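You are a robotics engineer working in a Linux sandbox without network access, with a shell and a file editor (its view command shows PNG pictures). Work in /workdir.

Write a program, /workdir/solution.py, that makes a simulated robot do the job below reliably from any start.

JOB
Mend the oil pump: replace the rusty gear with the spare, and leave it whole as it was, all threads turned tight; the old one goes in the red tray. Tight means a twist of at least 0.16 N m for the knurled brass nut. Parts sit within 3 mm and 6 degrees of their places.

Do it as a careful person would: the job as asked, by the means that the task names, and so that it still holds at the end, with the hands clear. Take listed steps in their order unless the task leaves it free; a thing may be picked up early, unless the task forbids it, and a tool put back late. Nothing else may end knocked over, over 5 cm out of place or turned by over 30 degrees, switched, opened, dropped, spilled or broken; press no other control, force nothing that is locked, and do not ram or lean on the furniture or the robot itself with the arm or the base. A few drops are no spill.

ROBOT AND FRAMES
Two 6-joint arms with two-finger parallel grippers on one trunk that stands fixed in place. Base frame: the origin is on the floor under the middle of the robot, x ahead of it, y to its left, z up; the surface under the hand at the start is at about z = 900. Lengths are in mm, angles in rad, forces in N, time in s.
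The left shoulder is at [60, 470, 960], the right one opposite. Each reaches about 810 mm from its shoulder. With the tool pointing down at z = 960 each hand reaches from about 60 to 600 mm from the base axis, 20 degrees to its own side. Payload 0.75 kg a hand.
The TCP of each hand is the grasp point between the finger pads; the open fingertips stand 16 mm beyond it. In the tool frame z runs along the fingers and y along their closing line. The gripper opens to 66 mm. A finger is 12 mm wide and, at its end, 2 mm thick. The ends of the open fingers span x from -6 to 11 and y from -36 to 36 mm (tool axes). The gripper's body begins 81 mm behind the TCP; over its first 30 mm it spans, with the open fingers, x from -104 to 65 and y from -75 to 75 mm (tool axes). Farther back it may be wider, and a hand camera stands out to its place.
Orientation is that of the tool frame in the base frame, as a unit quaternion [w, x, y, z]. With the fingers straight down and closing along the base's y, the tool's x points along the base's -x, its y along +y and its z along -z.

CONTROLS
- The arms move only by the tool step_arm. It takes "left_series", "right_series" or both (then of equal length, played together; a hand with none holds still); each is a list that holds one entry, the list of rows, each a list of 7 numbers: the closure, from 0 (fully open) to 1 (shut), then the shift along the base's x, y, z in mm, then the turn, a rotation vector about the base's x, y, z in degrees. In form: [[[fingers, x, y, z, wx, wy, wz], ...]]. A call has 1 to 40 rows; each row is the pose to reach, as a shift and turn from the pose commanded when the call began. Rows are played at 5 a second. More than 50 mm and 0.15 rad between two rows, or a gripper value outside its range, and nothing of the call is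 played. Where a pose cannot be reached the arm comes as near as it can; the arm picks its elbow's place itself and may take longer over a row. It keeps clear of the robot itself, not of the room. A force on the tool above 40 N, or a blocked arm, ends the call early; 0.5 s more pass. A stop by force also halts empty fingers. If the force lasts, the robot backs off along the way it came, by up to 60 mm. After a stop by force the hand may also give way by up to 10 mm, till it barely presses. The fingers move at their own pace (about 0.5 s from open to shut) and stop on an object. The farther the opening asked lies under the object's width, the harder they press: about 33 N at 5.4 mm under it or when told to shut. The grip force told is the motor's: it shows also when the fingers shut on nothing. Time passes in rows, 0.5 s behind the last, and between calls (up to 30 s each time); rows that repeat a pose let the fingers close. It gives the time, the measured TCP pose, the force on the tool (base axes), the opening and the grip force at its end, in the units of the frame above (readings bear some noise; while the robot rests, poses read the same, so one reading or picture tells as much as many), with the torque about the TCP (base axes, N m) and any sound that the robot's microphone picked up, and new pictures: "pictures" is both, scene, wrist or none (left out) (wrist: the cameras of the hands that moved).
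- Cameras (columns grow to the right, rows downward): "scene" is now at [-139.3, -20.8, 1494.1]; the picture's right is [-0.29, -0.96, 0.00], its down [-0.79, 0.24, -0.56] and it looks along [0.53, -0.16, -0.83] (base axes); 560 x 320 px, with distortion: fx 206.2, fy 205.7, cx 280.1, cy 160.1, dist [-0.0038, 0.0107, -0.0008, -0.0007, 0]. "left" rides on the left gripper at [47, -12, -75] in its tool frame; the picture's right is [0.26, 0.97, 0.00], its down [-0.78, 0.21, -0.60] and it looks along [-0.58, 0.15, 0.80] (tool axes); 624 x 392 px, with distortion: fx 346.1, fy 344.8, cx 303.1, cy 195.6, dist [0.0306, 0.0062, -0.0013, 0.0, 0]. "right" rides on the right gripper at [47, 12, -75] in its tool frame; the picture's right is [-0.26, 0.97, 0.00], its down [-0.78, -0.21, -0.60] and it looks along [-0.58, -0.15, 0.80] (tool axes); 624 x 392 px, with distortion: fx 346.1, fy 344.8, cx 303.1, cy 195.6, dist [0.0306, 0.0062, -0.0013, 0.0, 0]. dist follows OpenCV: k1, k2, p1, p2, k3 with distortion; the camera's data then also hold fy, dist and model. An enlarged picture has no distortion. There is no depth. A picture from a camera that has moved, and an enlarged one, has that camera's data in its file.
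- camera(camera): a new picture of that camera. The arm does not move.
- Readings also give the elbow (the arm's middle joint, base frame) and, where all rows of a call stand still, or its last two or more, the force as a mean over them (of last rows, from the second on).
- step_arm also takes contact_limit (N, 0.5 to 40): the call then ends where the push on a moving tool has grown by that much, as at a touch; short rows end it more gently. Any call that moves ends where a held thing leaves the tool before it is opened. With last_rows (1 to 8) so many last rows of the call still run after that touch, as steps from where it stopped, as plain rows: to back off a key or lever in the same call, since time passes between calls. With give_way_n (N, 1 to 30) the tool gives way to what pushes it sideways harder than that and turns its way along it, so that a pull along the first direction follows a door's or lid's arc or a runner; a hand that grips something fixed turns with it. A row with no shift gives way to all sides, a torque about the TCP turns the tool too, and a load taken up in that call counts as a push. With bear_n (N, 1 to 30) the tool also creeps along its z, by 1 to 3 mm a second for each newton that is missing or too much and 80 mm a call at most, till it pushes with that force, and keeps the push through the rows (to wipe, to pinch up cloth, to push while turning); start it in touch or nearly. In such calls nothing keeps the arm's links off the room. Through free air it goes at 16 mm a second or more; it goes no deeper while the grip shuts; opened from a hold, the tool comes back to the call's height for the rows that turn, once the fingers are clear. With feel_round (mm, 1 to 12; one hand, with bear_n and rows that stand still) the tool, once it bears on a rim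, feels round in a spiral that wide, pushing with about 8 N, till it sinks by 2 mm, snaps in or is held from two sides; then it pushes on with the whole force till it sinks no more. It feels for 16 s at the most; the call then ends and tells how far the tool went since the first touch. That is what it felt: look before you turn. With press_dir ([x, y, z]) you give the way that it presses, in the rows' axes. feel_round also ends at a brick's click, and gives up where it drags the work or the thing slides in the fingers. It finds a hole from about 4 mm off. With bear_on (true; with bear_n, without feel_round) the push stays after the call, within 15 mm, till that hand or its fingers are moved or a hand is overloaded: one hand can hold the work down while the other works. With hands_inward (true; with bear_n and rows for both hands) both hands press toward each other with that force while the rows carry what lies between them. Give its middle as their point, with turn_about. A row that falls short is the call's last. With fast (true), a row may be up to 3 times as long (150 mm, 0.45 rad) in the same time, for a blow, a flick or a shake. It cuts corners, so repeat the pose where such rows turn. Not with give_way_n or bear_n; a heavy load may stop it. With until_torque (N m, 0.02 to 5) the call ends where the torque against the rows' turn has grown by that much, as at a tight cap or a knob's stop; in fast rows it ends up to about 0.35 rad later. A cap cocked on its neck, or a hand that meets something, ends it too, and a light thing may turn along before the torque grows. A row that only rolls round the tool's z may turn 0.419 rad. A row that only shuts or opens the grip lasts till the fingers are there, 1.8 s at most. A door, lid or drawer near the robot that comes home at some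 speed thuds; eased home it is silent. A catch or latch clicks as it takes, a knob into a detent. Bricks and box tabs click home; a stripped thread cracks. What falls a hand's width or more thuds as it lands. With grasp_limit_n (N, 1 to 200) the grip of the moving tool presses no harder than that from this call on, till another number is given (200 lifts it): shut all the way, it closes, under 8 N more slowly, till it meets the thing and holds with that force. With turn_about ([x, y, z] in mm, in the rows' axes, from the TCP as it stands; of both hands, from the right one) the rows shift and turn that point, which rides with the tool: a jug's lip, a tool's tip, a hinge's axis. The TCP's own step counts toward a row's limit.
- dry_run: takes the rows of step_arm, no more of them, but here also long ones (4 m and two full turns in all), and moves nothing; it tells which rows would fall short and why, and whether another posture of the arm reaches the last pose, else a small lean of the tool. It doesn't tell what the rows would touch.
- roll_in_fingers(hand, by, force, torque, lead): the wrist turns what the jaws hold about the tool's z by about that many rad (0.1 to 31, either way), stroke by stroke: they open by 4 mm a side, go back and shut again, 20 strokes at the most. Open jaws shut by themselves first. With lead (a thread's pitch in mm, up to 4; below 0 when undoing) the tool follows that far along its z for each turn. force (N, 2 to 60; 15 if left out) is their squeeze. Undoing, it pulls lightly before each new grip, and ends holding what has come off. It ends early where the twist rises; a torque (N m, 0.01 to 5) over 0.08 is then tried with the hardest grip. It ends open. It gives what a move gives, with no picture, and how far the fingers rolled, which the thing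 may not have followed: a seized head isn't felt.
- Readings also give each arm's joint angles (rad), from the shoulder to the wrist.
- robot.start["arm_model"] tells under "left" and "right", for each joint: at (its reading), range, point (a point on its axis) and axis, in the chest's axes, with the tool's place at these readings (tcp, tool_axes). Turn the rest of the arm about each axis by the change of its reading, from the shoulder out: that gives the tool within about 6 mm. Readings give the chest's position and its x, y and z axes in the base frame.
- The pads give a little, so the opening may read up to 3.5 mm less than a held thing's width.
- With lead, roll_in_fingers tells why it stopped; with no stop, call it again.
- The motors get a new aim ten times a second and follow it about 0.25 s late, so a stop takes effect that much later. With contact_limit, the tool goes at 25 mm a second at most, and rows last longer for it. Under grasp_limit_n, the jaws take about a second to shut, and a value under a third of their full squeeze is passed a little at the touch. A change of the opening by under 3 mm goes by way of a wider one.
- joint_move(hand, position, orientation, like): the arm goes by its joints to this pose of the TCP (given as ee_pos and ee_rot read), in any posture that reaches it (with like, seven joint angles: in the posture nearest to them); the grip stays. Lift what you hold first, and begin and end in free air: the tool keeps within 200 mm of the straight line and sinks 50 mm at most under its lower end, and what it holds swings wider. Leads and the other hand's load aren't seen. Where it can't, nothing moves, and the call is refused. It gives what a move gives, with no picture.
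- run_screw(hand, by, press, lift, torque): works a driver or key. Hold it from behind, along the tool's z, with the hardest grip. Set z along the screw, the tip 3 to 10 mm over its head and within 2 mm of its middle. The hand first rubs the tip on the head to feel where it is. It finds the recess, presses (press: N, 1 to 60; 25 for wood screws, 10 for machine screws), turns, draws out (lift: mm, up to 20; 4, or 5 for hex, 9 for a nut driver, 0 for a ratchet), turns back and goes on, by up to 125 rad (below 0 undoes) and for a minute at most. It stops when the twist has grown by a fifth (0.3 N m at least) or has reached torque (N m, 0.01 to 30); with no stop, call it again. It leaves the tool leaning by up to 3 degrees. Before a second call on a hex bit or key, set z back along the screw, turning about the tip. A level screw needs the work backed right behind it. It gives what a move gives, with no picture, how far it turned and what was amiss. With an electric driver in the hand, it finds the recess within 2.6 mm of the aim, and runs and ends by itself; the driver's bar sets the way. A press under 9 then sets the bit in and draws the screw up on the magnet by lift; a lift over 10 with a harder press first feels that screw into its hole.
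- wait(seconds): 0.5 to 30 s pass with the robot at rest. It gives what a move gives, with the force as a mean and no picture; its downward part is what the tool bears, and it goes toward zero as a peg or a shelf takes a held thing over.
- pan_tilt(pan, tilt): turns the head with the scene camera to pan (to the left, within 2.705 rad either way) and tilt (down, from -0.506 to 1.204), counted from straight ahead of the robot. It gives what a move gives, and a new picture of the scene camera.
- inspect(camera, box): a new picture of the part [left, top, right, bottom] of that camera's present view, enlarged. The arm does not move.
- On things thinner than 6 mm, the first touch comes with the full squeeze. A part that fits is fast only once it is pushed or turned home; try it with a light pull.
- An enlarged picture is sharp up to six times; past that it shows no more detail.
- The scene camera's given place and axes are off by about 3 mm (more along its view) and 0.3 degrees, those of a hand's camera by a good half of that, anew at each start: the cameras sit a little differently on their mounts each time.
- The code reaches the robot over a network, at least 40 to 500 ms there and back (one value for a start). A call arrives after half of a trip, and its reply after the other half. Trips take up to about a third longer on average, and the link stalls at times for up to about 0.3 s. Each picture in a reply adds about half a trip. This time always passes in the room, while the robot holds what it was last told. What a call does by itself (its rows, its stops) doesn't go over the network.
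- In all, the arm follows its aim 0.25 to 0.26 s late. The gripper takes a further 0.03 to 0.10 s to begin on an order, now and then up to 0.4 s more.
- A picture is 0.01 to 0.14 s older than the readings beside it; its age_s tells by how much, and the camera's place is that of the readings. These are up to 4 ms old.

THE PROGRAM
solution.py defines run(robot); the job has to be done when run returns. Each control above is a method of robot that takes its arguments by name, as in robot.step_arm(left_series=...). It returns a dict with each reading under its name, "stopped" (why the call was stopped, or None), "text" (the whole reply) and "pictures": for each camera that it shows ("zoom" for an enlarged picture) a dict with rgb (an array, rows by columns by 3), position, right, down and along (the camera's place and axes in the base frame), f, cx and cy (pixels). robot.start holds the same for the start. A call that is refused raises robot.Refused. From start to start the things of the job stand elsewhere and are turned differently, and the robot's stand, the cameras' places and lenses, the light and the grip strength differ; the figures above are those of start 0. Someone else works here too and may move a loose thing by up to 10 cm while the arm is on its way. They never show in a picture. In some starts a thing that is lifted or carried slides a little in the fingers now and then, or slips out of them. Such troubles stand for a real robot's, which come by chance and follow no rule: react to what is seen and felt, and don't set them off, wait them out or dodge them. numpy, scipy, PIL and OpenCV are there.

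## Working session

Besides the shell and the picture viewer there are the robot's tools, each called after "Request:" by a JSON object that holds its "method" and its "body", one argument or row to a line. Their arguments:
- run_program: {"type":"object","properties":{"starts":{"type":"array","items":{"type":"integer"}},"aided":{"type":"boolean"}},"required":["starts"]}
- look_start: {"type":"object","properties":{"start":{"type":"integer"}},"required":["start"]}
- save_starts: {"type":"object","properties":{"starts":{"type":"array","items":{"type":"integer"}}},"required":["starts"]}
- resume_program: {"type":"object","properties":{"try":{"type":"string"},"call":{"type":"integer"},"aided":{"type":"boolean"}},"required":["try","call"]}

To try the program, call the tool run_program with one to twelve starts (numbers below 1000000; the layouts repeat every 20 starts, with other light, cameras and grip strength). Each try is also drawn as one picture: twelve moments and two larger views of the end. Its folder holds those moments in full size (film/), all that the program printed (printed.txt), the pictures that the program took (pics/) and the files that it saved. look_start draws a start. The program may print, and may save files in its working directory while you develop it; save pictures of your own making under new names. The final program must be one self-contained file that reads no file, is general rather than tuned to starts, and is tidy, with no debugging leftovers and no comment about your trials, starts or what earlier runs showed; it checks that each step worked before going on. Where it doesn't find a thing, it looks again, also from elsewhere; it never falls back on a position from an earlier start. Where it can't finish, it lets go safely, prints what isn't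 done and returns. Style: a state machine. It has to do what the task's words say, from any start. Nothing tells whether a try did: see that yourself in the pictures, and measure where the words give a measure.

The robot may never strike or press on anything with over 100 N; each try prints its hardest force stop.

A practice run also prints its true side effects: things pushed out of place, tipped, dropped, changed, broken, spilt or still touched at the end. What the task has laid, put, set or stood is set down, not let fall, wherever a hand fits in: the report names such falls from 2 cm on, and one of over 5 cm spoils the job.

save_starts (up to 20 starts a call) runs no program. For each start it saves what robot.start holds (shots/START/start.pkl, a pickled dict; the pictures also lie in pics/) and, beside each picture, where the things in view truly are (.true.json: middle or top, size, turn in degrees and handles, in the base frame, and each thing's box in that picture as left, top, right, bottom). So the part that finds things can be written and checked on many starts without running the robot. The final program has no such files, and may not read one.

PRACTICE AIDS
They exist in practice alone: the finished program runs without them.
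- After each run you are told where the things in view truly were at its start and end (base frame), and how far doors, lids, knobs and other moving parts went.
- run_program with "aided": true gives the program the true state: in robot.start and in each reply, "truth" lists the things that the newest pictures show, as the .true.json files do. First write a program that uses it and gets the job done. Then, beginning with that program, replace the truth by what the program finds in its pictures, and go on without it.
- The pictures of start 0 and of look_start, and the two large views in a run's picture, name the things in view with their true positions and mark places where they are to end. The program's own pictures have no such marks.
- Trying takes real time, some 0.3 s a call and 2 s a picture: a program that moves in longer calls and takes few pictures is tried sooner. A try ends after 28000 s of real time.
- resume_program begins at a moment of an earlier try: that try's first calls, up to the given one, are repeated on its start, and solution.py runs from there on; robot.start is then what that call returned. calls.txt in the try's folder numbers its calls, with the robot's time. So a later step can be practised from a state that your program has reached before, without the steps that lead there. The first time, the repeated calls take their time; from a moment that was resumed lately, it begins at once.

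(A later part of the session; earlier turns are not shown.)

```bash
cd /workdir && cat src/e_arm.py src/f_bench.py
```

```text
WANDER = np.diag(np.r_[np.radians([0.06, 0.07, 0.1, 0.12, 0.12, 0.15]), 0.2, 0.2, 0] ** 2)    # of an arm's errors, from move to move


class Arm:
    """One soft arm. All poses are true poses in the world. The motors' readings are off by errors, an offset of each
    joint and a shift of the whole arm, which a Kalman filter learns from what the hand's camera shows.
    Commands carry extra for the joints' sag and friction."""

    def __init__(self, robot, side):
        self.robot, self.side = robot, side
        self.chain = Chain(robot.start, side)
        self.bias = np.zeros(6)         # learnt extra for each joint
        self.opening = 66.0
        self.forget()
        self.note(robot.start)
        self.resync()
        view = View(robot.start["pictures"][side])
        self.mount, self.calibration = inv(self.read) @ view.T, Fit(pose())
        self.calibrate(view)

    def calibrate(self, view):
        """Finds the camera's true place on the hand from where its picture shows the fingers."""
        view.T = self.mount
        fit = locate(view, finger_edges(self.width), [pose(Z * z) for z in (-4, -2, 0, 2, 4)], 22, spread(3, 0.1), keep=5)
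        if fit.holds(120, 0.5) and fit.merit > self.calibration.merit:
            self.mount, self.calibration = inv(fit.T) @ self.mount, fit

    def note(self, reply):
        s = self.side
        self.read = pose(reply[s + "_ee_pos"], from_quaternion(reply[s + "_ee_rot"]))
        self.q = self.chain.inverse(self.read, np.array(reply[s + "_joint angles"])[JOINTS])
        self.width = reply[s + "_gripper_width"]
        self.force, self.torque = np.array(reply[s + "_wrist_force"]), np.array(reply[s + "_torque"])

    def resync(self):
        """Takes the measured pose for the commanded one, where that is not known: at the start and after a stop."""
        self.command, self.goal, self.slide = self.read, self.q, np.zeros(6)
        self.in_step = False

    def get_in_step(self):
        """In free air: gives the arm one absolute command, from which all further rows count."""
        if not self.in_step:
            command = self.command_for(self.goal, np.zeros(6))
            self.note(self.robot.joint_move(hand=self.side, position=command[:3, 3].tolist(), orientation=to_quaternion(command[:3, :3]),
                                            like=np.insert(self.goal, 2, 0).tolist()))
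            self.command, self.in_step = command, True

    def forget(self):
        """Starts the filter from what is known without a look: the errors turn the tool more than they shift it."""
        self.errors, self.doubt = np.zeros(9), np.diag([(1.5 * DEG) ** 2] * 6 + [0] * 3)
        q = self.joints_for(pose(self.chain.shoulder + 450 * X, attitude(0)))
        self.weigh_in(self.sensitivity(q)[:3], np.zeros(3), 4.0 ** 2 * np.eye(3))
        self.doubt[6:, 6:] = np.diag([3.0, 3.0, 1.0]) ** 2

    def sensitivity(self, q):
        return np.c_[self.chain.forward(q + self.errors[:6])[1], np.eye(6, 3)]

    def weigh_in(self, H, miss, noise):
        """One step of the filter. A miss that is far larger than expected widens the doubt first."""
        self.doubt = self.doubt + WANDER * np.clip(miss @ np.linalg.solve(H @ self.doubt @ H.T + noise, miss) / 8 - 2, 0, 50)
        gain = self.doubt @ H.T @ np.linalg.inv(H @ self.doubt @ H.T + noise)
        self.errors, self.doubt = self.errors + gain @ miss, self.doubt - gain @ H @ self.doubt

    def learn(self, view, fit, T, leeway):
        """The view shows at fit.T a thing that truly is at T, to within the covariance leeway. Corrects the errors
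        and the view's pose."""
        H = carry(fit.T[:3, 3] - self.pose[:3, 3]) @ self.sensitivity(self.q)
        self.weigh_in(H, difference(T, fit.T), 4 * np.linalg.inv(fit.information + spread(50, 30)) + leeway)
        view.T = self.pose @ self.mount

    def pose_at(self, q):
        return shifted(self.chain.forward(q + self.errors[:6])[0], self.errors[6:])

    def joints_for(self, T, near=None):
        mirror = np.sign(self.chain.axes[0, 2])
        near = [mirror * self.radial(T), 0.3, 0.9, 0, 1.8, -mirror * self.roll(T)] if near is None else near + self.errors[:6]
        return self.chain.inverse(shifted(T, -self.errors[6:]), near) - self.errors[:6]

    @property
    def pose(self):
        return self.pose_at(self.q)

    @property
    def target(self):
        return self.pose_at(self.goal)

    def radial(self, T):
        return heading(T[:3, 3] - self.chain.shoulder)

    def roll(self, T):
        """The bearing of the tool at T, counted from the direction in which the arm reaches out."""
        return wrap(heading(-slant_of(T).T @ T[:3, 0]) - self.radial(T))

    def stretch(self, T):
        """The distance from the shoulder to the wrist with the tool at T."""
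        return math.dist(apply(T, -Z * WRIST), self.chain.shoulder + self.errors[6:])

    def reaches(self, T, slack=0.0):
        if not 220 < self.stretch(T) <= REACH + slack:
            return False
        q = self.joints_for(T)
        return q[4] > 0.35 and np.all(q > self.chain.range[:, 0] + 0.06) and np.all(q < self.chain.range[:, 1] - 0.06)

    def leant_into_reach(self, T):
        axis = np.cross(level(self.radial(T)), Z)
        for lean in np.arange(0, 50) * DEG:
            leant = turned_about(T, T[:3, 3], turn(axis * lean))
            if self.stretch(leant) <= REACH + SLACK:
                break
        return leant

    def command_for(self, q, slide):
        """The command that holds the joints at q against their sag, and pulls them on against
        their friction in the directions that slide gives."""
        out = np.linalg.norm((self.chain.forward(q)[2] - self.chain.shoulder)[:, :2], axis=1)
        sag = np.array([0, 0.039 * out[4], 0.028 * (out[4] - out[2]), 0, 0, 0]) * 1e-3
        friction = np.array([2.5, 0.026 * out[4], 8.5, 3, 4, 3.5]) * 1e-3
        return self.chain.forward(q - sag + friction * slide + self.bias)[0]

    def commands(self, poses):
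        """The commands that lead the tool through the poses."""
        out = []
        for T in poses:
            q = self.joints_for(T, self.goal)
            self.slide = np.clip(self.slide + (q - self.goal) / 0.002, -0.8, 0.8)
            self.goal = q
            out.append(self.command_for(q, self.slide))
        return out

    def play(self, commands, **options):
        """Plays the commands in turn, with steps between those that lie too far apart for one row."""
        most, path = (0.44 if options.get("fast") else 0.145), []
        for T in commands:
            path += self.line(T, 48, path[-1] if path else self.command, most)
        for first in range(0, len(path), 40):
            steps = [difference(T, self.command) for T in path[first:first + 40]]
            rows = [[1 - self.opening / 66, *map(float, d[:3]), *map(float, np.degrees(d[3:]))] for d in steps]
            reply = self.robot.step_arm(**{self.side + "_series": [rows]}, **options)
            self.note(reply)
            self.command = path[first + len(rows) - 1]
            if reply["stopped"]:
                self.resync()
                raise Setback(f"the {self.side} arm stopped: {reply['stopped']}")

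    def line(self, T, step, start=None, most_turn=0.12):
        start = self.target if start is None else start
        d = difference(T, start)
        rows = int(max(np.linalg.norm(d[:3]) / step, np.linalg.norm(d[3:]) / most_turn)) + 1
        return [moved(start, d * (k + 1) / rows) for k in range(rows)]

    def move(self, T, step=15.0):
        self.play(self.commands(self.line(T, step)))

    def error(self, T, point=(0, 0, 0)):
        """How far a point that rides with the tool is from where it would be with the tool at T."""
        return apply(T, point) - apply(self.pose, point)

    def settle(self, T, across=1.0, along=2.0, point=(0, 0, 0), above=5.0, tries=4):
        """Brings the tool to T, to within so many mm across and along the vertical if it can. It comes
        down the last bit in a dying shake of all joints, after which friction holds none of them back."""
        signs = np.array([1.5, 1.2, -1.25, 2, 1.7, 1.7])
        for _ in range(tries):
            commands = self.commands(self.line(shifted(T, Z * above), 12.0))
            for k, size in enumerate([*np.linspace(1.8, 0.5, 8), 0]):
                self.goal = self.joints_for(shifted(T, Z * above * max(0, 1 - k / 4)), self.goal)
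                commands.append(self.command_for(self.goal, signs * size * (-1) ** k))
            self.slide = np.zeros(6)
            self.play(commands)
            miss = self.error(T, point)
            log("      settle", miss, np.degrees(difference(T, self.pose)[3:]), "bias", self.bias * 1e3)  #dev
            if flat(miss) < across and abs(miss[2]) < along:
                return
            self.bias = np.clip(self.bias + 0.6 * (self.goal - self.q), -0.03, 0.03)

    def probe(self, mm, firmly=7.0):
        """Goes up or down by so many mm in small steps. Tells whether something resists before that:
        a stiff posture shows this in the force, a soft one in how far the tool stays behind."""
        for T in self.line(shifted(self.target, Z * mm), 2.5):
            before = self.pose[2, 3]
            self.play(self.commands([T]))
            gone, lag, push = np.sign(mm) * np.array([self.pose[2, 3] - before, self.error(T)[2], -self.force[2]])
            log(f"      probe {self.pose[2, 3]:.1f} gone {gone:.1f} lag {lag:.1f} push {push:.1f}", self.error(T)[:2])  #dev
            if push > 1.6 * firmly or (gone < 1 and lag + push / 3 > firmly):
                return True
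        return False

    def relax(self):
        """Stops pressing on what the tool has met."""
        self.goal, self.slide = self.q, np.zeros(6)
        self.play([self.command_for(self.goal, self.slide)])

    def fingers(self, opening, squeeze=200):
        self.opening = float(np.clip(opening, 0, 66))
        self.play([self.command], grasp_limit_n=squeeze)

    def look(self):
        view = View(self.robot.camera(camera=self.side)["pictures"][self.side])
        if not self.calibration.support:
            self.calibrate(view)
        view.T = self.pose @ self.mount
        mask = np.zeros(view.hidden.shape, np.uint8)
        for corners in both_fingers(FINGER, self.width) + both_fingers(FINGER_ROOT, self.width):
            uv = view.pixels(apply(inv(self.mount), corners))
            cv2.fillConvexPoly(mask, cv2.convexHull(uv.astype(np.int32)), 1)
        view.hidden = cv2.dilate(mask, np.ones((7, 7), np.uint8)) > 0
        return view


# ---------------------------------------------------------------- what is where

class Place(Enum):
    UNKNOWN = auto()
    LOOSE = auto()
    HAND = auto()
    PUMP = auto()
    TRAY = auto()


class Thing:
    def __init__(self, name, kind, seat=None):
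        self.name, self.kind, self.place = name, kind, Place.UNKNOWN
        self.seat = seat        # its pose in the pump's frame, when it is fitted
        self.T = None           # where it was last known to be
        self.tight = False
        self.counted = True     # whether a nut's rise on its stud is known from its turns

    @property
    def middle(self):
        return apply(self.T, self.kind.middle)


class Bench:
    """The things of the job and those that stand in its way, and how to find them in pictures."""

    def __init__(self, robot):
        self.robot = robot
        self.pump, self.tray = Thing("pump", PUMP), Thing("red tray", TRAY)
        self.leaflet, self.block = Thing("leaflet", LEAFLET), Thing("block", BLOCK)
        self.cover = Thing("cover", COVER, pose(Z * FACE))
        self.rusty, self.spare = (Thing(name, kind, pose([*IDLER, GEAR_SEAT])) for name, kind in (("rusty gear", RUSTY), ("spare", SPARE)))
        self.nuts = [Thing(f"nut {k + 1}", NUT, pose([*at, COVER_TOP])) for k, at in enumerate(STUDS)]
        self.things = [self.pump, self.tray, self.leaflet, self.block, self.cover, self.rusty, self.spare, *self.nuts]
        self.scene = self.ground = self.edge = None

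    def seat(self, thing, rise=0.0):
        return shifted(self.pump.T @ thing.seat, Z * rise)

    def rise(self, thing):
        return thing.T[2, 3] - self.seat(thing)[2, 3]

    def solids(self, *but):
        return [solid for thing in self.things if thing not in but and thing.place not in (Place.UNKNOWN, Place.HAND)
                for solid in placed(thing.kind.bulk, thing.T)]

    def pump_edges(self, but=None):
        """The pump as it now stands, in its own frame, and the things that this takes in."""
        fitted = [t for t in (self.cover, *self.nuts) if t.place is Place.PUMP and t is not but]
        shape = BODY + (OPEN_FACE if self.cover.place is not Place.PUMP else [])
        for thing in fitted:
            shape = shape + placed(thing.kind.shape, inv(self.pump.T) @ thing.T)
        return shape, [self.pump, *fitted]

    def floor_under(self, point, solids):
        top = np.array([*point[:2], BENCH + 60])
        return top[2] - 60 * min([1, *(solid.entry(top, np.array([-60 * Z]))[0] for solid in solids)])

    def identify(self, view, thing, point, mm, loose):
        """Tries a thing, in each way that it can rest, within so many mm of where the view shows a point.
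        Loose tells how far off the view's own pose may be, in mm and degrees."""
        kind, eye, others = thing.kind, view.T[:3, 3], self.solids(thing)
        supports = []
        for z in BENCH + np.array([0, 4, 11, 18, FACE, COVER_TOP]):
            under = eye + (point - eye) * (z + kind.middle[2] - eye[2]) / (point[2] - eye[2])
            if z == BENCH or (kind.grips and abs(self.floor_under(under, others) - z) < 2):
                supports.append([*under[:2], z])
        pixels = min(mm * view.f[0] / math.dist(eye, point), 60)
        best = Fit(None)
        for tilts, give in (([0], 0), (kind.tilts, 8)):
            turns = [turn(level(toward) * tilt) @ turn(Z * spin) for tilt in tilts for spin in kind.spins
                     for toward in np.arange(0, 360, 30 if 0 < tilt < math.pi else 360) * DEG]
            if turns and best.share < 0.65:
                prior = spread((15, 15, loose[0] + give / 4), (loose[1] + give, loose[1] + give, 12))
                guesses = [kind.resting(np.array(support), R) for support in supports for R in turns]
                best = best_of([best, locate(view, kind.shape, guesses, pixels, prior, others, 4 + give // 2, on_level=True)])
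        log(f"    identify {thing.name} at {point.round()}: {best.support:.0f} {best.share:.2f}", apply(best.T, kind.middle) if best.support else "", round(tilt_of(best.T) / DEG) if best.support else "")  #dev
        return best

    def search(self, view, thing, close_up, loose, patches=5):
        """Looks for a thing where the view has patches of its tint; close_up(point) gives a view of each."""
        kind, near = thing.kind, None if thing.T is None else thing.middle
        twins = [t.middle for t in self.things if t is not thing and t.kind.bulk is kind.bulk and t.place not in (Place.UNKNOWN, Place.HAND)]
        fits = []
        for point in Map(view, BENCH + kind.middle[2]).blobs(kind.tint, kind.radius, self.solids(thing), near)[:patches]:
            fit = self.identify(close_up(point), thing, point, 12 + 0.6 * kind.radius, loose)
            if fit.holds(25, 0.45) and all(math.dist(apply(fit.T, kind.middle), twin) > kind.radius for twin in twins):
                fits.append(fit)
                if fit.share > 0.6:
                    break
        if fits:
            self.found(thing, max(fits, key=lambda fit: fit.share).T)
        return bool(fits)

    def found(self, thing, T):
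        """Notes a thing's pose, and from that its place."""
        if tilt_of(T) < 5 * DEG:
            T = turned_about(T, apply(T, thing.kind.middle), turn_onto(T[:3, 2], Z))
        if not thing.kind.grips:
            T = upright(T, BENCH)
        if thing is self.pump:
            self.carry_fitted(T)
        thing.T, thing.place = T, Place.LOOSE
        if thing.seat is not None and self.sits(thing):
            play = np.array([1, 1, 0]) * (thing is self.cover)
            off = np.clip(T[:3, 3] - self.seat(thing)[:3, 3], -play, play + Z * THREAD * (thing.kind is NUT))
            thing.T, thing.place = pose(self.seat(thing)[:3, 3] + off, upright(T, 0)[:3, :3]), Place.PUMP
        elif thing is self.rusty and self.tray.place is Place.LOOSE:
            if np.all(np.abs(apply(inv(self.tray.T), thing.middle)) < (58, 44, 34)):
                thing.place = Place.TRAY

    def carry_fitted(self, T):
        """The fitted things go with the pump to the pose T. When it is first found, it is whole."""
        if self.pump.T is None:
            for thing in (self.cover, self.rusty, *self.nuts):
                thing.T, thing.place = T @ thing.seat, Place.PUMP
            return
        for thing in self.things:
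            if thing.place is Place.PUMP:
                thing.T = T @ inv(self.pump.T) @ thing.T

    def sits(self, thing):
        off = difference(thing.T, self.seat(thing))
        turned = thing is self.cover and abs(off[5]) > 4 * DEG
        return flat(off) < 3 and flat(off[3:]) < 6 * DEG and not turned and -7 < off[2] < (THREAD + 5 if thing.kind is NUT else 4)

    def over_pump(self, point):
        return bool(np.all(np.abs(apply(inv(self.pump.T), point)[:2]) < (95, 70)))

    def face(self, pan=0.0, tilt=0.85):
        self.scene = View(self.robot.pan_tilt(pan=pan, tilt=tilt)["pictures"]["scene"])

    def enlarged(self, point, zoom):
        half = np.array([self.scene.width, self.scene.height]) / zoom / 2
        middle = np.clip(self.scene.project(point), half, [self.scene.width, self.scene.height] - half)
        box = [int(round(v)) for v in (*(middle - half), *(middle + half))]
        return View(self.robot.inspect(camera="scene", box=box)["pictures"]["zoom"])

    def scan(self, thing):
        """Looks for a thing with the head's camera, as it now faces."""
        zoom = min(6.0, 300 / thing.kind.radius)
        return self.search(self.scene, thing, lambda point: self.enlarged(point, zoom), (1.0, 0.5))

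    def chart(self):
        """Notes the bench's front edge and where it is cluttered."""
        self.ground = Map(self.scene, BENCH)
        self.edge = self.ground.brink(self.pump.T[:3, 3])

    def depth(self, points):
        """How far points lie in from the bench's front edge."""
        return (points - self.edge[0]) @ self.edge[1]

    def spots(self, thing, wish):
        """Free spots for a thing on the bench and, for a gear, on the block round its hole.
        Those come first for which wish(points) is least."""
        radius, solids = thing.kind.radius, self.solids(thing)
        window = np.ones((2 * int(radius / Map.CELL) + 1,) * 2, np.uint8)
        clutter = cv2.dilate(self.ground.roughness() + ~self.ground.shown, window)[::4, ::4].ravel()
        points = self.ground.points[::4, ::4].reshape(-1, 3)
        if thing.kind.bulk is GEAR_BULK and self.block.place is Place.LOOSE:
            points, clutter = np.r_[points, apply(self.block.T, circle(29, 18, n=12))], np.r_[clutter, np.full(12, 0.4)]
        depth = self.depth(points)
        cost = wish(points) + 150 * clutter + 2 * np.maximum(0, 70 - depth)
        room = cylinder(radius + 8 * (thing.kind is NUT), 0, 20)
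        for k in np.argsort(cost):
            if radius + 15 < depth[k] < 240:
                here = room.at(pose(points[k]))
                if all(here.gap(solid) > 11 for solid in solids if solid.corners[:, 2].max() > points[k, 2] + 1):
                    yield points[k]

    def rests(self, thing, point, held, tilts):
        """The poses in which a thing may be let go at a spot, tilted about the fingers' closing line by so many degrees."""
        kind, solids = thing.kind, self.solids(thing)
        closing = unit(held[1, :3] * [1, 1, 0])
        poses = [kind.resting(point, turn(Z * yaw * DEG) @ turn(closing * tilt * DEG)) for tilt in tilts for yaw in range(0, 360, 15)]
        if kind is COVER:
            poses = [T for T in poses if self.depth(apply(T, kind.corners)).min() > 12
                     and all(kind.bulk[0].at(T).gap(solid) > 15 for solid in solids)]
        return poses
```

```bash
cd /workdir && cat src/a_geom.py src/c_parts.py src/d_kin.py; cat logw.py lg.sh res.py build.py ex/full.py
```

```text
import copy
import itertools
import math
from collections import Counter, namedtuple
from enum import Enum, auto

import cv2
import numpy as np
from scipy.optimize import nnls
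from scipy.spatial import ConvexHull
from scipy.spatial.transform import Rotation

X, Y, Z = np.eye(3)
DEG = math.pi / 180
BENCH = 900.0            # the bench top; the hand cameras tie each arm's readings to it


class Setback(Exception):
    """A step did not work out. The job goes on from what is found afterwards."""


# ---------------------------------------------------------------- poses

def unit(v):
    return np.asarray(v, float) / (np.linalg.norm(v) + 1e-12)


def turn(vector):
    return cv2.Rodrigues(np.asarray(vector, float))[0]


def turn_vector(R):
    return Rotation.from_matrix(R).as_rotvec()


def turn_onto(a, b):
    """The shortest rotation that takes direction a to direction b."""
    c = np.cross(a, b)
    return turn(unit(c) * math.atan2(np.linalg.norm(c), np.dot(a, b)))


def angle_between(a, b):
    return math.atan2(np.linalg.norm(np.cross(a, b)), np.dot(a, b))


def wrap(a, period=2 * math.pi):
    return (a + period / 2) % period - period / 2


def heading(v):
    return math.atan2(v[1], v[0])


def level(a):
    return np.array([math.cos(a), math.sin(a), 0.0])


def pose(p=(0, 0, 0), R=None):
    T = np.eye(4)
    T[:3, 3] = p
    if R is not None:
        T[:3, :3] = R
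    return T


def inv(T):
    return pose(-T[:3, :3].T @ T[:3, 3], T[:3, :3].T)


def apply(T, points):
    return np.asarray(points, float) @ T[:3, :3].T + T[:3, 3]


def shifted(T, d):
    return pose(T[:3, 3] + d, T[:3, :3])


def moved(T, d):
    """T shifted by d[:3] and turned about its own origin by d[3:], both in the outer axes."""
    return pose(T[:3, 3] + d[:3], turn(d[3:]) @ T[:3, :3])


def difference(A, B):
    """The step d for which moved(B, d) is A."""
    return np.r_[A[:3, 3] - B[:3, 3], turn_vector(A[:3, :3] @ B[:3, :3].T)]


def carry(offset):
    """Takes a small step of a pose to the step of a point that rides with it at that offset."""
    C = np.eye(6)
    C[:3, 3:] = np.cross(np.eye(3), offset).T
    return C


def variances(mm, degrees):
    """The covariance of a pose that is known to about so many mm and degrees (one value, or one an axis)."""
    return np.diag(np.r_[np.ones(3) * mm, np.radians(np.ones(3) * degrees)] ** 2)


def turned_about(T, point, R):
    return pose(point + R @ (T[:3, 3] - point), R @ T[:3, :3])


def spun(T, angle):
    """T turned about its own z."""
    return T @ pose(R=turn(Z * angle))


def upright(T, z):
    return pose([*T[:2, 3], z], turn_onto(T[:3, 2], Z) @ T[:3, :3])


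def tilt_of(T):
    return angle_between(T[:3, 2], Z)


def flat(v):
    return float(np.linalg.norm(np.asarray(v)[:2]))


def attitude(bearing, lean=0.0):
    """Fingers down with the hand's camera looking toward the bearing; a lean tips the fingers that way too."""
    return turn(Z * bearing) @ turn(-Y * lean) @ np.diag([-1.0, 1, -1])


def slant_of(T):
    """The turn that takes fingers that point straight down to those of the tool at T."""
    return turn_onto(-Z, T[:3, 2])


def backed(T, mm):
    return T @ pose(-Z * mm)


# ---------------------------------------------------------------- the parts, each in its own frame (mm)

STUDS = [(-52, -36), (52, 36), (52, -36), (-52, 36)]     # crosswise
DRIVER, IDLER = (-18, 0), (18, 0)
GEAR_SEAT = 17.0         # heights over the bench: a gear's foot in its bore,
FACE = 46.0              # the body's joint face,
COVER_TOP = 53.0         # the nuts' seat,
STUD_TOP = 64.0
SHAFT_TOP = 88.0
TEETH_FOOT = 10.5        # over a gear's foot
TOOTH = 30 * DEG
PITCH = 1.25
THREAD = 8.0             # a nut's rise from its seat to where it runs off the thread


def circle(r, z, at=(0, 0), n=24):
    a = np.arange(n) * 2 * math.pi / n
    return np.c_[at[0] + r * np.cos(a), at[1] + r * np.sin(a), np.full(n, float(z))]


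def rounded(half_x, half_y, r, z, n=5):
    corners = []
    for k, (sx, sy) in enumerate(((1, 1), (-1, 1), (-1, -1), (1, -1))):
        a = (k + np.linspace(0, 1, n + 1)) * math.pi / 2
        corners.append(np.c_[sx * (half_x - r) + r * np.cos(a), sy * (half_y - r) + r * np.sin(a), np.full(n + 1, float(z))])
    return np.vstack(corners)


def cylinder(r, z0, z1, cue=None, at=(0, 0)):
    return Solid(np.r_[circle(r, z0, at), circle(r, z1, at)], cue)


def slab(half_x, half_y, r, z0, z1, cue=None):
    return Solid(np.r_[rounded(half_x, half_y, r, z0), rounded(half_x, half_y, r, z1)], cue)


def box(xs, ys, zs, cue=None):
    return Solid(list(itertools.product(xs, ys, zs)), cue)


def teeth(channel):
    profile = np.array([[13.7, -2.25], [14.7, -2.25], [18, -1.9], [20.5, -0.7], [20.5, 0.7], [18, 1.9], [14.7, 2.25], [13.7, 2.25]])
    low, high = (np.c_[profile, np.full(len(profile), z)] for z in (TEETH_FOOT, 28.4))
    tooth = [Solid(np.r_[low[1:-1], high[1:-1]], (channel, 1, 0.5)), Line(high[1:-1], (channel, 1, 1), closed=False),
             Line(low[1:-1], (channel, 1, 1), -Z, closed=False)]
    return [piece for k in range(12) for piece in placed(tooth, spun(pose(), k * TOOTH))]


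def gear_shape(channel):
    return teeth(channel) + [cylinder(14.9, TEETH_FOOT, 28.4), cylinder(6.9, 1, TEETH_FOOT, (channel, 1, 0.5)),
                             Solid(np.r_[circle(6.9, 28.4), circle(6.9, 46.2), circle(5.4, 48)], (BRIGHT, 0, 1)),
                             Line(circle(5.4, 48), (BRIGHT, 0, 0.5))]


def cover_shape():
    return [Solid(np.r_[rounded(65, 49, 13, 0.6), rounded(65, 49, 13, 6), rounded(64, 48, 12, 7)], (BRIGHT, 1, 1)),
            slab(31.9, 13.5, 13.4, 7, 18.9), Line(rounded(31.9, 13.45, 13.35, 18.9), (BRIGHT, 1, 0.5)),
            cylinder(11.2, 18.9, 21.5, None, IDLER), Line(circle(11.2, 21.5, IDLER), (BRIGHT, 1, 1)),
            Line(circle(7.85, 18.9, DRIVER), (BRIGHT, -1, 1)), *(Line(circle(4.9, 7, at), (BRIGHT, -1, 0.5)) for at in STUDS)]


def body_shape():
    shape = [slab(94.85, 69.85, 1, 0, 10.9), Line(rounded(94.85, 69.85, 1, 10.9), (BRIGHT, 0, 0.5)),
             slab(64.75, 48.65, 12.2, 10.9, 45, (WARM, -1, 1)), cylinder(6.8, FACE, SHAFT_TOP - 1, (BRIGHT, 0, 0.4), DRIVER)]
    for s in (-1, 1):
        shape += [box((55 * s, 87.6 * s), (-13.4, 13.4), (10.9, 19.1), (WARM, -1, 1)),
                  cylinder(6.2, 19.1, 24.8, (WARM, 1, 0.4), (s * 77, 0)),
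                  Solid(np.r_[circle(9.4, s * 51, (0, 28.7)), circle(9.4, s * 59.7, (0, 28.7))][:, [0, 2, 1]], (WARM, 1, 0.4))]
    return shape + [Solid(np.r_[circle(3.9, FACE, at), circle(3.9, STUD_TOP - 1.2, at), circle(2.9, STUD_TOP - 0.2, at)], (BRIGHT, 0, 1))
                    for at in STUDS]


def open_face():
    a = np.linspace(-1, 1, 30) * (math.pi - math.acos(18 / 21.6))
    return [Line(rounded(65, 49, 13, FACE), (BRIGHT, 0, 1)),
            *(Line(np.c_[s * (18 + 21.6 * np.cos(a)), 21.6 * np.sin(a), np.full(len(a), FACE)], (BRIGHT, -1, 1),
                   closed=False, inside=(s * 18, 0, FACE)) for s in (1, -1))]


Grip = namedtuple("Grip", "held width lean")     # held: the thing's pose in the tool frame


def grips(point, width, leans, azimuths=(0,), aside=2.0):
    """Ways to take a thing at a point on its axis, with the fingers leant against that axis by so many degrees."""
    return [Grip(pose((2.5 if lean else aside, 0, 7.6 + min(2.4, 4.8 * abs(math.sin(lean * DEG)))))
                 @ inv(pose(point, attitude(azimuth * DEG, lean * DEG))), width, lean)
            for lean in leans for azimuth in azimuths]


def tilt_in(grip):
    """The angle between a held thing's axis and the fingers."""
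    return angle_between(grip.held[:3, 2], -Z)


class Kind:
    """What is known of one sort of thing: its edges (shape), the room it takes (bulk), its tint, the spins about
    its axis that look different and those that leave it the same (symmetry), the tilts at which it can rest,
    its grips, and how far it must be drawn straight up to be clear of its seat."""

    def __init__(self, shape, bulk, tint, radius, spins, symmetry=(0,), tilts=(), grips=(), draw=0):
        self.shape, self.bulk, self.tint, self.radius, self.grips, self.draw = shape, bulk, np.array(tint), radius, grips, draw
        self.spins, self.symmetry, self.tilts = (np.radians(list(a)) for a in (spins, symmetry, tilts))
        self.corners = np.vstack([solid.corners for solid in bulk])
        self.middle = (self.corners.min(0) + self.corners.max(0)) / 2

    def resting(self, point, R=np.eye(3)):
        """The pose, turned by R, in which it rests on a level surface with its middle over that point."""
        return pose([*(point - R @ self.middle)[:2], point[2] - (self.corners @ R[2]).min()], R)

    def alike(self, T):
        return [spun(T, angle) for angle in self.symmetry]


NUT_BULK = [cylinder(10.8, 6.8, 18.4, (WARM, 1, 1)), cylinder(7.3, 0, 6.8, (WARM, 1, 0.7))]
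NUT = Kind(NUT_BULK + [Line(circle(4.13, 18.4), (BRIGHT, -1, 1)), Line(circle(4.13, 0), (BRIGHT, -1, 1), -Z)], NUT_BULK,
           (0.065, 0.15, 0.1), 12, [0], range(0, 360, 15), (90, 180), grips((0, 0, 12.6), 21.6, range(-180, 180, 6), aside=0), 15)
GEAR_BULK = [cylinder(20.5, TEETH_FOOT, 28.4), cylinder(6.9, 0, 48)]
GEAR_GRIPS = grips((0, 0, 41), 13.8, range(-72, 73, 8)) + grips((0, 0, 19.5), 41, range(100, 261, 10))
SPARE, RUSTY = (Kind(gear_shape(channel), GEAR_BULK, tint, 22, (0, 10, 20), range(0, 360, 30), (40, 90, 124, 180), GEAR_GRIPS, 33)
                for channel, tint in ((BRIGHT, (-0.015, 0, 0.13)), (ORANGE, (0.17, 0.11, 0.08))))
COVER = Kind(cover_shape(), [slab(65, 49, 13, 0, 7), slab(32, 13.5, 13, 7, 21.5)], (-0.02, -0.02, 0.19), 52,
             range(0, 360, 15), grips=grips((-4, 0, 18), 27, range(-30, 31, 6), (180, 0)), draw=47)
BODY, OPEN_FACE = body_shape(), open_face()
DRIVER_TEETH = [piece for piece in teeth(BRIGHT) if isinstance(piece, Line)]
PUMP = Kind(BODY + placed(COVER.shape, pose(Z * FACE)) + [p for at in STUDS for p in placed(NUT.shape, pose([*at, COVER_TOP]))],
            [slab(95, 70, 1, 0, 11), slab(65, 49, 12, 11, FACE - 1.5), box((-88, 88), (-14, 14), (11, 25)), box((-10, 10), (-60, 60), (19, 38)),
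             cylinder(7, FACE, SHAFT_TOP, None, DRIVER), *(cylinder(4, FACE, STUD_TOP, None, at) for at in STUDS)],
            COVER.tint, 60, range(0, 360, 12))
TRAY = Kind([Solid(np.r_[rounded(69.3, 54, 11, 0), rounded(70.6, 55.6, 11, 29.5)], (WARM, 1, 1)),
             Line(rounded(67.4, 52.4, 8, 29.5), (BRIGHT, 0, 0.3))],
            [box((-70, 70), (-55, 55), (0, 4)), *(box((s * 63, s * 71), (-56, 56), (0, 30)) for s in (1, -1)),
             *(box((-71, 71), (s * 48, s * 56), (0, 30)) for s in (1, -1))], (0.37, 0.01, 0.11), 60, range(0, 180, 12))
BLOCK = Kind([slab(50, 50, 4.5, 0, 18, (WARM, 1, 1)), Line(circle(7.2, 18), (BRIGHT, -1, 1))], [slab(50, 50, 4.5, 0, 18)],
             (0.04, 0.09, 0.18), 52, range(0, 90, 10))
LEAFLET = Kind([Line([[-211, -99, 0], [211, -99, 0], [211, 53, 263], [-211, 53, 263]], (BRIGHT, 1, 1), (0, -0.87, 0.5))],
               [Solid([[x, y, z] for x in (-222, 222) for y, z in ((-110, 0), (48, 274), (108, 0))])],
               (-0.01, 0, 0.21), 170, range(-170, 0, 8))


# ---------------------------------------------------------------- the gripper, in the tool frame

def both_fingers(points, opening):
    """Points of a finger, with y counted outward from its pad, on either side."""
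    return [(np.array(points, float) + Y * opening / 2) * [1, side, 1] for side in (1, -1)]


def finger_edges(opening):
    corners = [[17.9, 5.8, -35], [8.35, 0, 16], [-1.3, -0.2, 15.3], [-19.2, 4.7, -35], [8.3, 1.8, 16], [18.6, 24.1, -35]]
    return [Line(points, (BRIGHT, 0, weight), -Z, False, (far + ridge) / 2)
            for near, tip, heel, far, back, ridge in both_fingers(corners, opening)
            for points, weight in (([tip, heel, far], 1), ([back, ridge], 1), ([tip, near], 0.5))]


FINGER = [[8.5, 0, 16], [-1.5, 0, 16], [8.5, 2, 16], [-1.5, 2, 16], [20, 5, -45], [-23, 4, -45], [21, 29, -45], [-23, 29, -45]]
FINGER_ROOT = [[32, -1.5, -47], [35, 40, -47], [-30, -1.5, -47], [-30, 40, -47], [-30, -1.5, -70], [25, -1.5, -70], [-30, 40, -70]]
FINGER_BULK = [[Solid(points) for points in both_fingers(part, 0)] for part in (FINGER, FINGER_ROOT)]
HAND_BULK = [Solid([[x, s * y, z] for x, y in ((65, 40), (35, 75), (-35, 75), (-104, 45)) for s in (1, -1) for z in (-81, -125)]),
             box((33, 62), (-27, 27), (-81, -62)), cylinder(55, -240, -125)]


def gripper_bulk(T, opening):
    return placed(HAND_BULK, T) + [solid.at(T @ pose(Y * side * opening / 2))
                                   for pair in FINGER_BULK for solid, side in zip(pair, (1, -1))]


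# ---------------------------------------------------------------- the arms

JOINTS = [0, 1, 3, 4, 5, 6]      # the third reading is no joint
WRIST = 200.0                    # from the wrist's centre to the TCP
REACH = 593.0                    # the farthest that the wrist is taken from the shoulder
SLACK = 6.0                      # and how much farther, where a thing turns out to need it


def from_quaternion(q):
    return Rotation.from_quat([q[1], q[2], q[3], q[0]]).as_matrix()


def to_quaternion(R):
    x, y, z, w = Rotation.from_matrix(R).as_quat()
    return [float(w), float(x), float(y), float(z)]


class Chain:
    """Forward and inverse kinematics of one arm, from the model that the robot gives."""

    def __init__(self, start, hand):
        model, chest = start["arm_model"][hand], np.array(start["chest position"], float)
        self.at = np.array(model["at"])[JOINTS]
        self.points = np.array(model["point"])[JOINTS] + chest
        self.axes = np.array([unit(axis) for axis in np.array(model["axis"])[JOINTS]])
        self.range = np.array(model["range"])[JOINTS]
        self.tool = pose(model["tcp"] + chest, Rotation.from_matrix(np.array(model["tool_axes"]).T).as_matrix())
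        self.shoulder = self.points[1]

    def forward(self, q):
        """The tool's pose, its Jacobian, and a point on each joint's axis."""
        T, axes, points = np.eye(4), np.zeros((6, 3)), np.zeros((6, 3))
        for i in range(6):
            axes[i], points[i] = T[:3, :3] @ self.axes[i], T[:3, :3] @ self.points[i] + T[:3, 3]
            R = turn(self.axes[i] * (q[i] - self.at[i]))
            T = T @ pose(self.points[i] - R @ self.points[i], R)
        T = T @ self.tool
        return T, np.vstack([np.cross(axes, T[:3, 3] - points).T, axes.T]), points

    def inverse(self, T, q):
        q = np.array(q, float)
        for _ in range(40):
            here, J, _ = self.forward(q)
            step = np.linalg.lstsq(J, difference(T, here), rcond=None)[0]
            q += step * min(1, 0.3 / (np.abs(step).max() + 1e-12))
            q[2] = max(q[2], 0.03)
            if np.abs(step).max() < 1e-5:
                break
        return q
import pickle as _pk, io as _io, zlib as _zl, base64 as _b64, time as _tm
UNITS=np.r_[1,1,1,[1/DEG]*3]
_LOG=open('log.txt','w'); _R=[None]; _print=print
def log(*a):
    _print(f'{_R[0].n:4d} {_R[0].t:6.1f}',*a,file=_LOG,flush=True)
def print(*a):
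    log('!!',*a); _print(f'[{_R[0].n}]',*a)
class _P(_pk.Pickler):
    def persistent_id(s,o):
        if o is _R[0]: return 'robot'
        if isinstance(o,View): return 'none'
        if isinstance(o,(type,Kind)):
            for k,v in globals().items():
                if v is o and o.__module__==Kind.__module__: return k
class _U(_pk.Unpickler):
    def persistent_load(s,k): return _R[0] if k=='robot' else None if k=='none' else globals()[k]
def checkpoint(job):
    g=job.bench.ground; job.bench.ground=None
    b=_io.BytesIO(); _P(b).dump(job); job.bench.ground=g
    r=None if g is None else (g.roughness()*255).astype(np.uint8), None if g is None else g.shown
    open(f'ck_{_R[0].n}.b64','wb').write(_b64.b64encode(_zl.compress(_pk.dumps((b.getvalue(),r,_R[0].n)))))
def restore(txt):
    b,(rough,shown),n=_pk.loads(_zl.decompress(_b64.b64decode(txt))); job=_U(_io.BytesIO(b)).load(); _R[0].n=n
    if rough is not None:
        g=Map.__new__(Map); x,y=np.meshgrid(np.arange(120,800,Map.CELL),np.arange(-800,700,Map.CELL),indexing='ij')
        g.points=np.dstack([x,y,np.full(x.shape,BENCH)]); g.shown=shown; g.roughness=lambda: rough.astype(np.float32)/255; job.bench.ground=g
    return job
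def log_state(job,state,thing):
    log('==',state.name,thing.name if thing else '',f'cpu {_tm.process_time():.0f}'); checkpoint(job); _R[0].save()
class Logged:
    def __init__(s,r):
        s._r=r; s.start=r.start; s.Refused=r.Refused; s.log=[('start',{},s._strip(r.start))]; s.n=0; s.t=r.start.get('t',0); _R[0]=s; s.top=0
    def _strip(s,d):
        o=dict(d)
        if 'pictures' in o: o['pictures']={k:{a:b for a,b in p.items() if a!='rgb'} for k,p in o['pictures'].items()}
        return o
    def __getattr__(s,n):
        f=getattr(s._r,n)
        def g(**k):
            r=f(**k); s.n+=1; s.t=r.get('t',s.t); s.log.append((n,k,s._strip(r)))
            if n=='camera' and 'truth' in r:
                log('        T',*[f"{t['name'].split()[-1 if 'nut' in t['name'] or 'cover' in t['name'] else 0]}:{t['centre'][0]:.0f},{t['centre'][1]:.0f},{t['centre'][2]:.0f},y{t['yaw']:.0f},t{t['tilt']}" for t in r['truth'] if 'centre' in t and t['name'] in ('knurled brass nut','spare','rusty gear','pump cover','splined driving gear')])
            if 'text' in r and 'head pan' in r['text']:
                tail=[l for l in r['text'].split('head pan')[1].split('\n')[1:] if l.strip() and 'picture' not in l and 'truth' not in l]
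                if tail: log('        >>',*[l[:160] for l in tail])
            return r
        return g
    def save(s): _pk.dump(s.log,open('log.pkl','wb'))
def show(view,part,T,others,name):
    s=2; im=cv2.resize((255*(view.rgb[:,:,::-1]/255.)**.8).astype(np.uint8),None,fx=s,fy=s,interpolation=cv2.INTER_CUBIC)
    e=Edges(view,part,T,others)
    if len(e.points):
        uv,n=e.image(T); n,t,w,sh=e.seek(T,2)
        for p,q,ww,ss,w0 in zip(uv,t,w,sh,e.weight):
            cv2.circle(im,tuple(((p+.5)*s*16-8).astype(int)),20,(255,0,255) if ss==0 else (0,255,0) if ww>.3*w0 and np.linalg.norm(p-q)<1 else (0,0,255),-1,cv2.LINE_AA,4)
    cv2.putText(im,f'{_R[0].n} {name}',(5,30),0,1,(0,255,255),2); cv2.imwrite(f'v_{_R[0].n:04d}_{name}.jpg',im,[1,85])
#!/bin/bash
# lg.sh run from to [exclude regex]
awk -v a=$2 -v b=$3 '$1>=a && $1<=b' /workdir/runs/$1/log.txt | grep -Ev "${4:-  T |travel}" | sed -E 's/ +/ /g; s/\[ /[/g; s/ \]/]/g; s/ bias.*//; s/([0-9]\.[0-9])[0-9]/\1/g' | cut -c1-${W:-150}
import sys,subprocess
# res.py run call [extra code file]: solution.py that goes on from a checkpoint
run,call=sys.argv[1:3]; body=open(sys.argv[3]).read() if len(sys.argv)>3 else 'def go(job): job.run()\n'
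open('/workdir/ex/cur.py','w').write(body+'\nCK="'+open(f'/workdir/runs/{run}/ck_{call}.b64').read()+'"\ndef main(robot):\n    go(restore(CK))\n')
subprocess.run(['python','/workdir/build.py','/workdir/ex/cur.py'])
import sys,glob
# build.py [experiment file]: without one, the final program
parts=[open(f).read() for f in sorted(glob.glob('/workdir/src/[a-z]_*.py'))]
src=''.join(parts)
if len(sys.argv)==1: src=''.join(l for l in src.splitlines(True) if '#dev' not in l)
if len(sys.argv)>1:
    src+='\n'+open('/workdir/logw.py').read()+'\nnp.set_printoptions(precision=2,suppress=True,linewidth=200)\n'+open(sys.argv[1]).read()+'''
def run(robot):
    robot=Logged(robot)
    try: main(robot)
    finally: robot.save()
'''
open('/workdir/solution.py','w').write(src); compile(src,'s','exec')
def main(robot):
    Job(robot).run()
```

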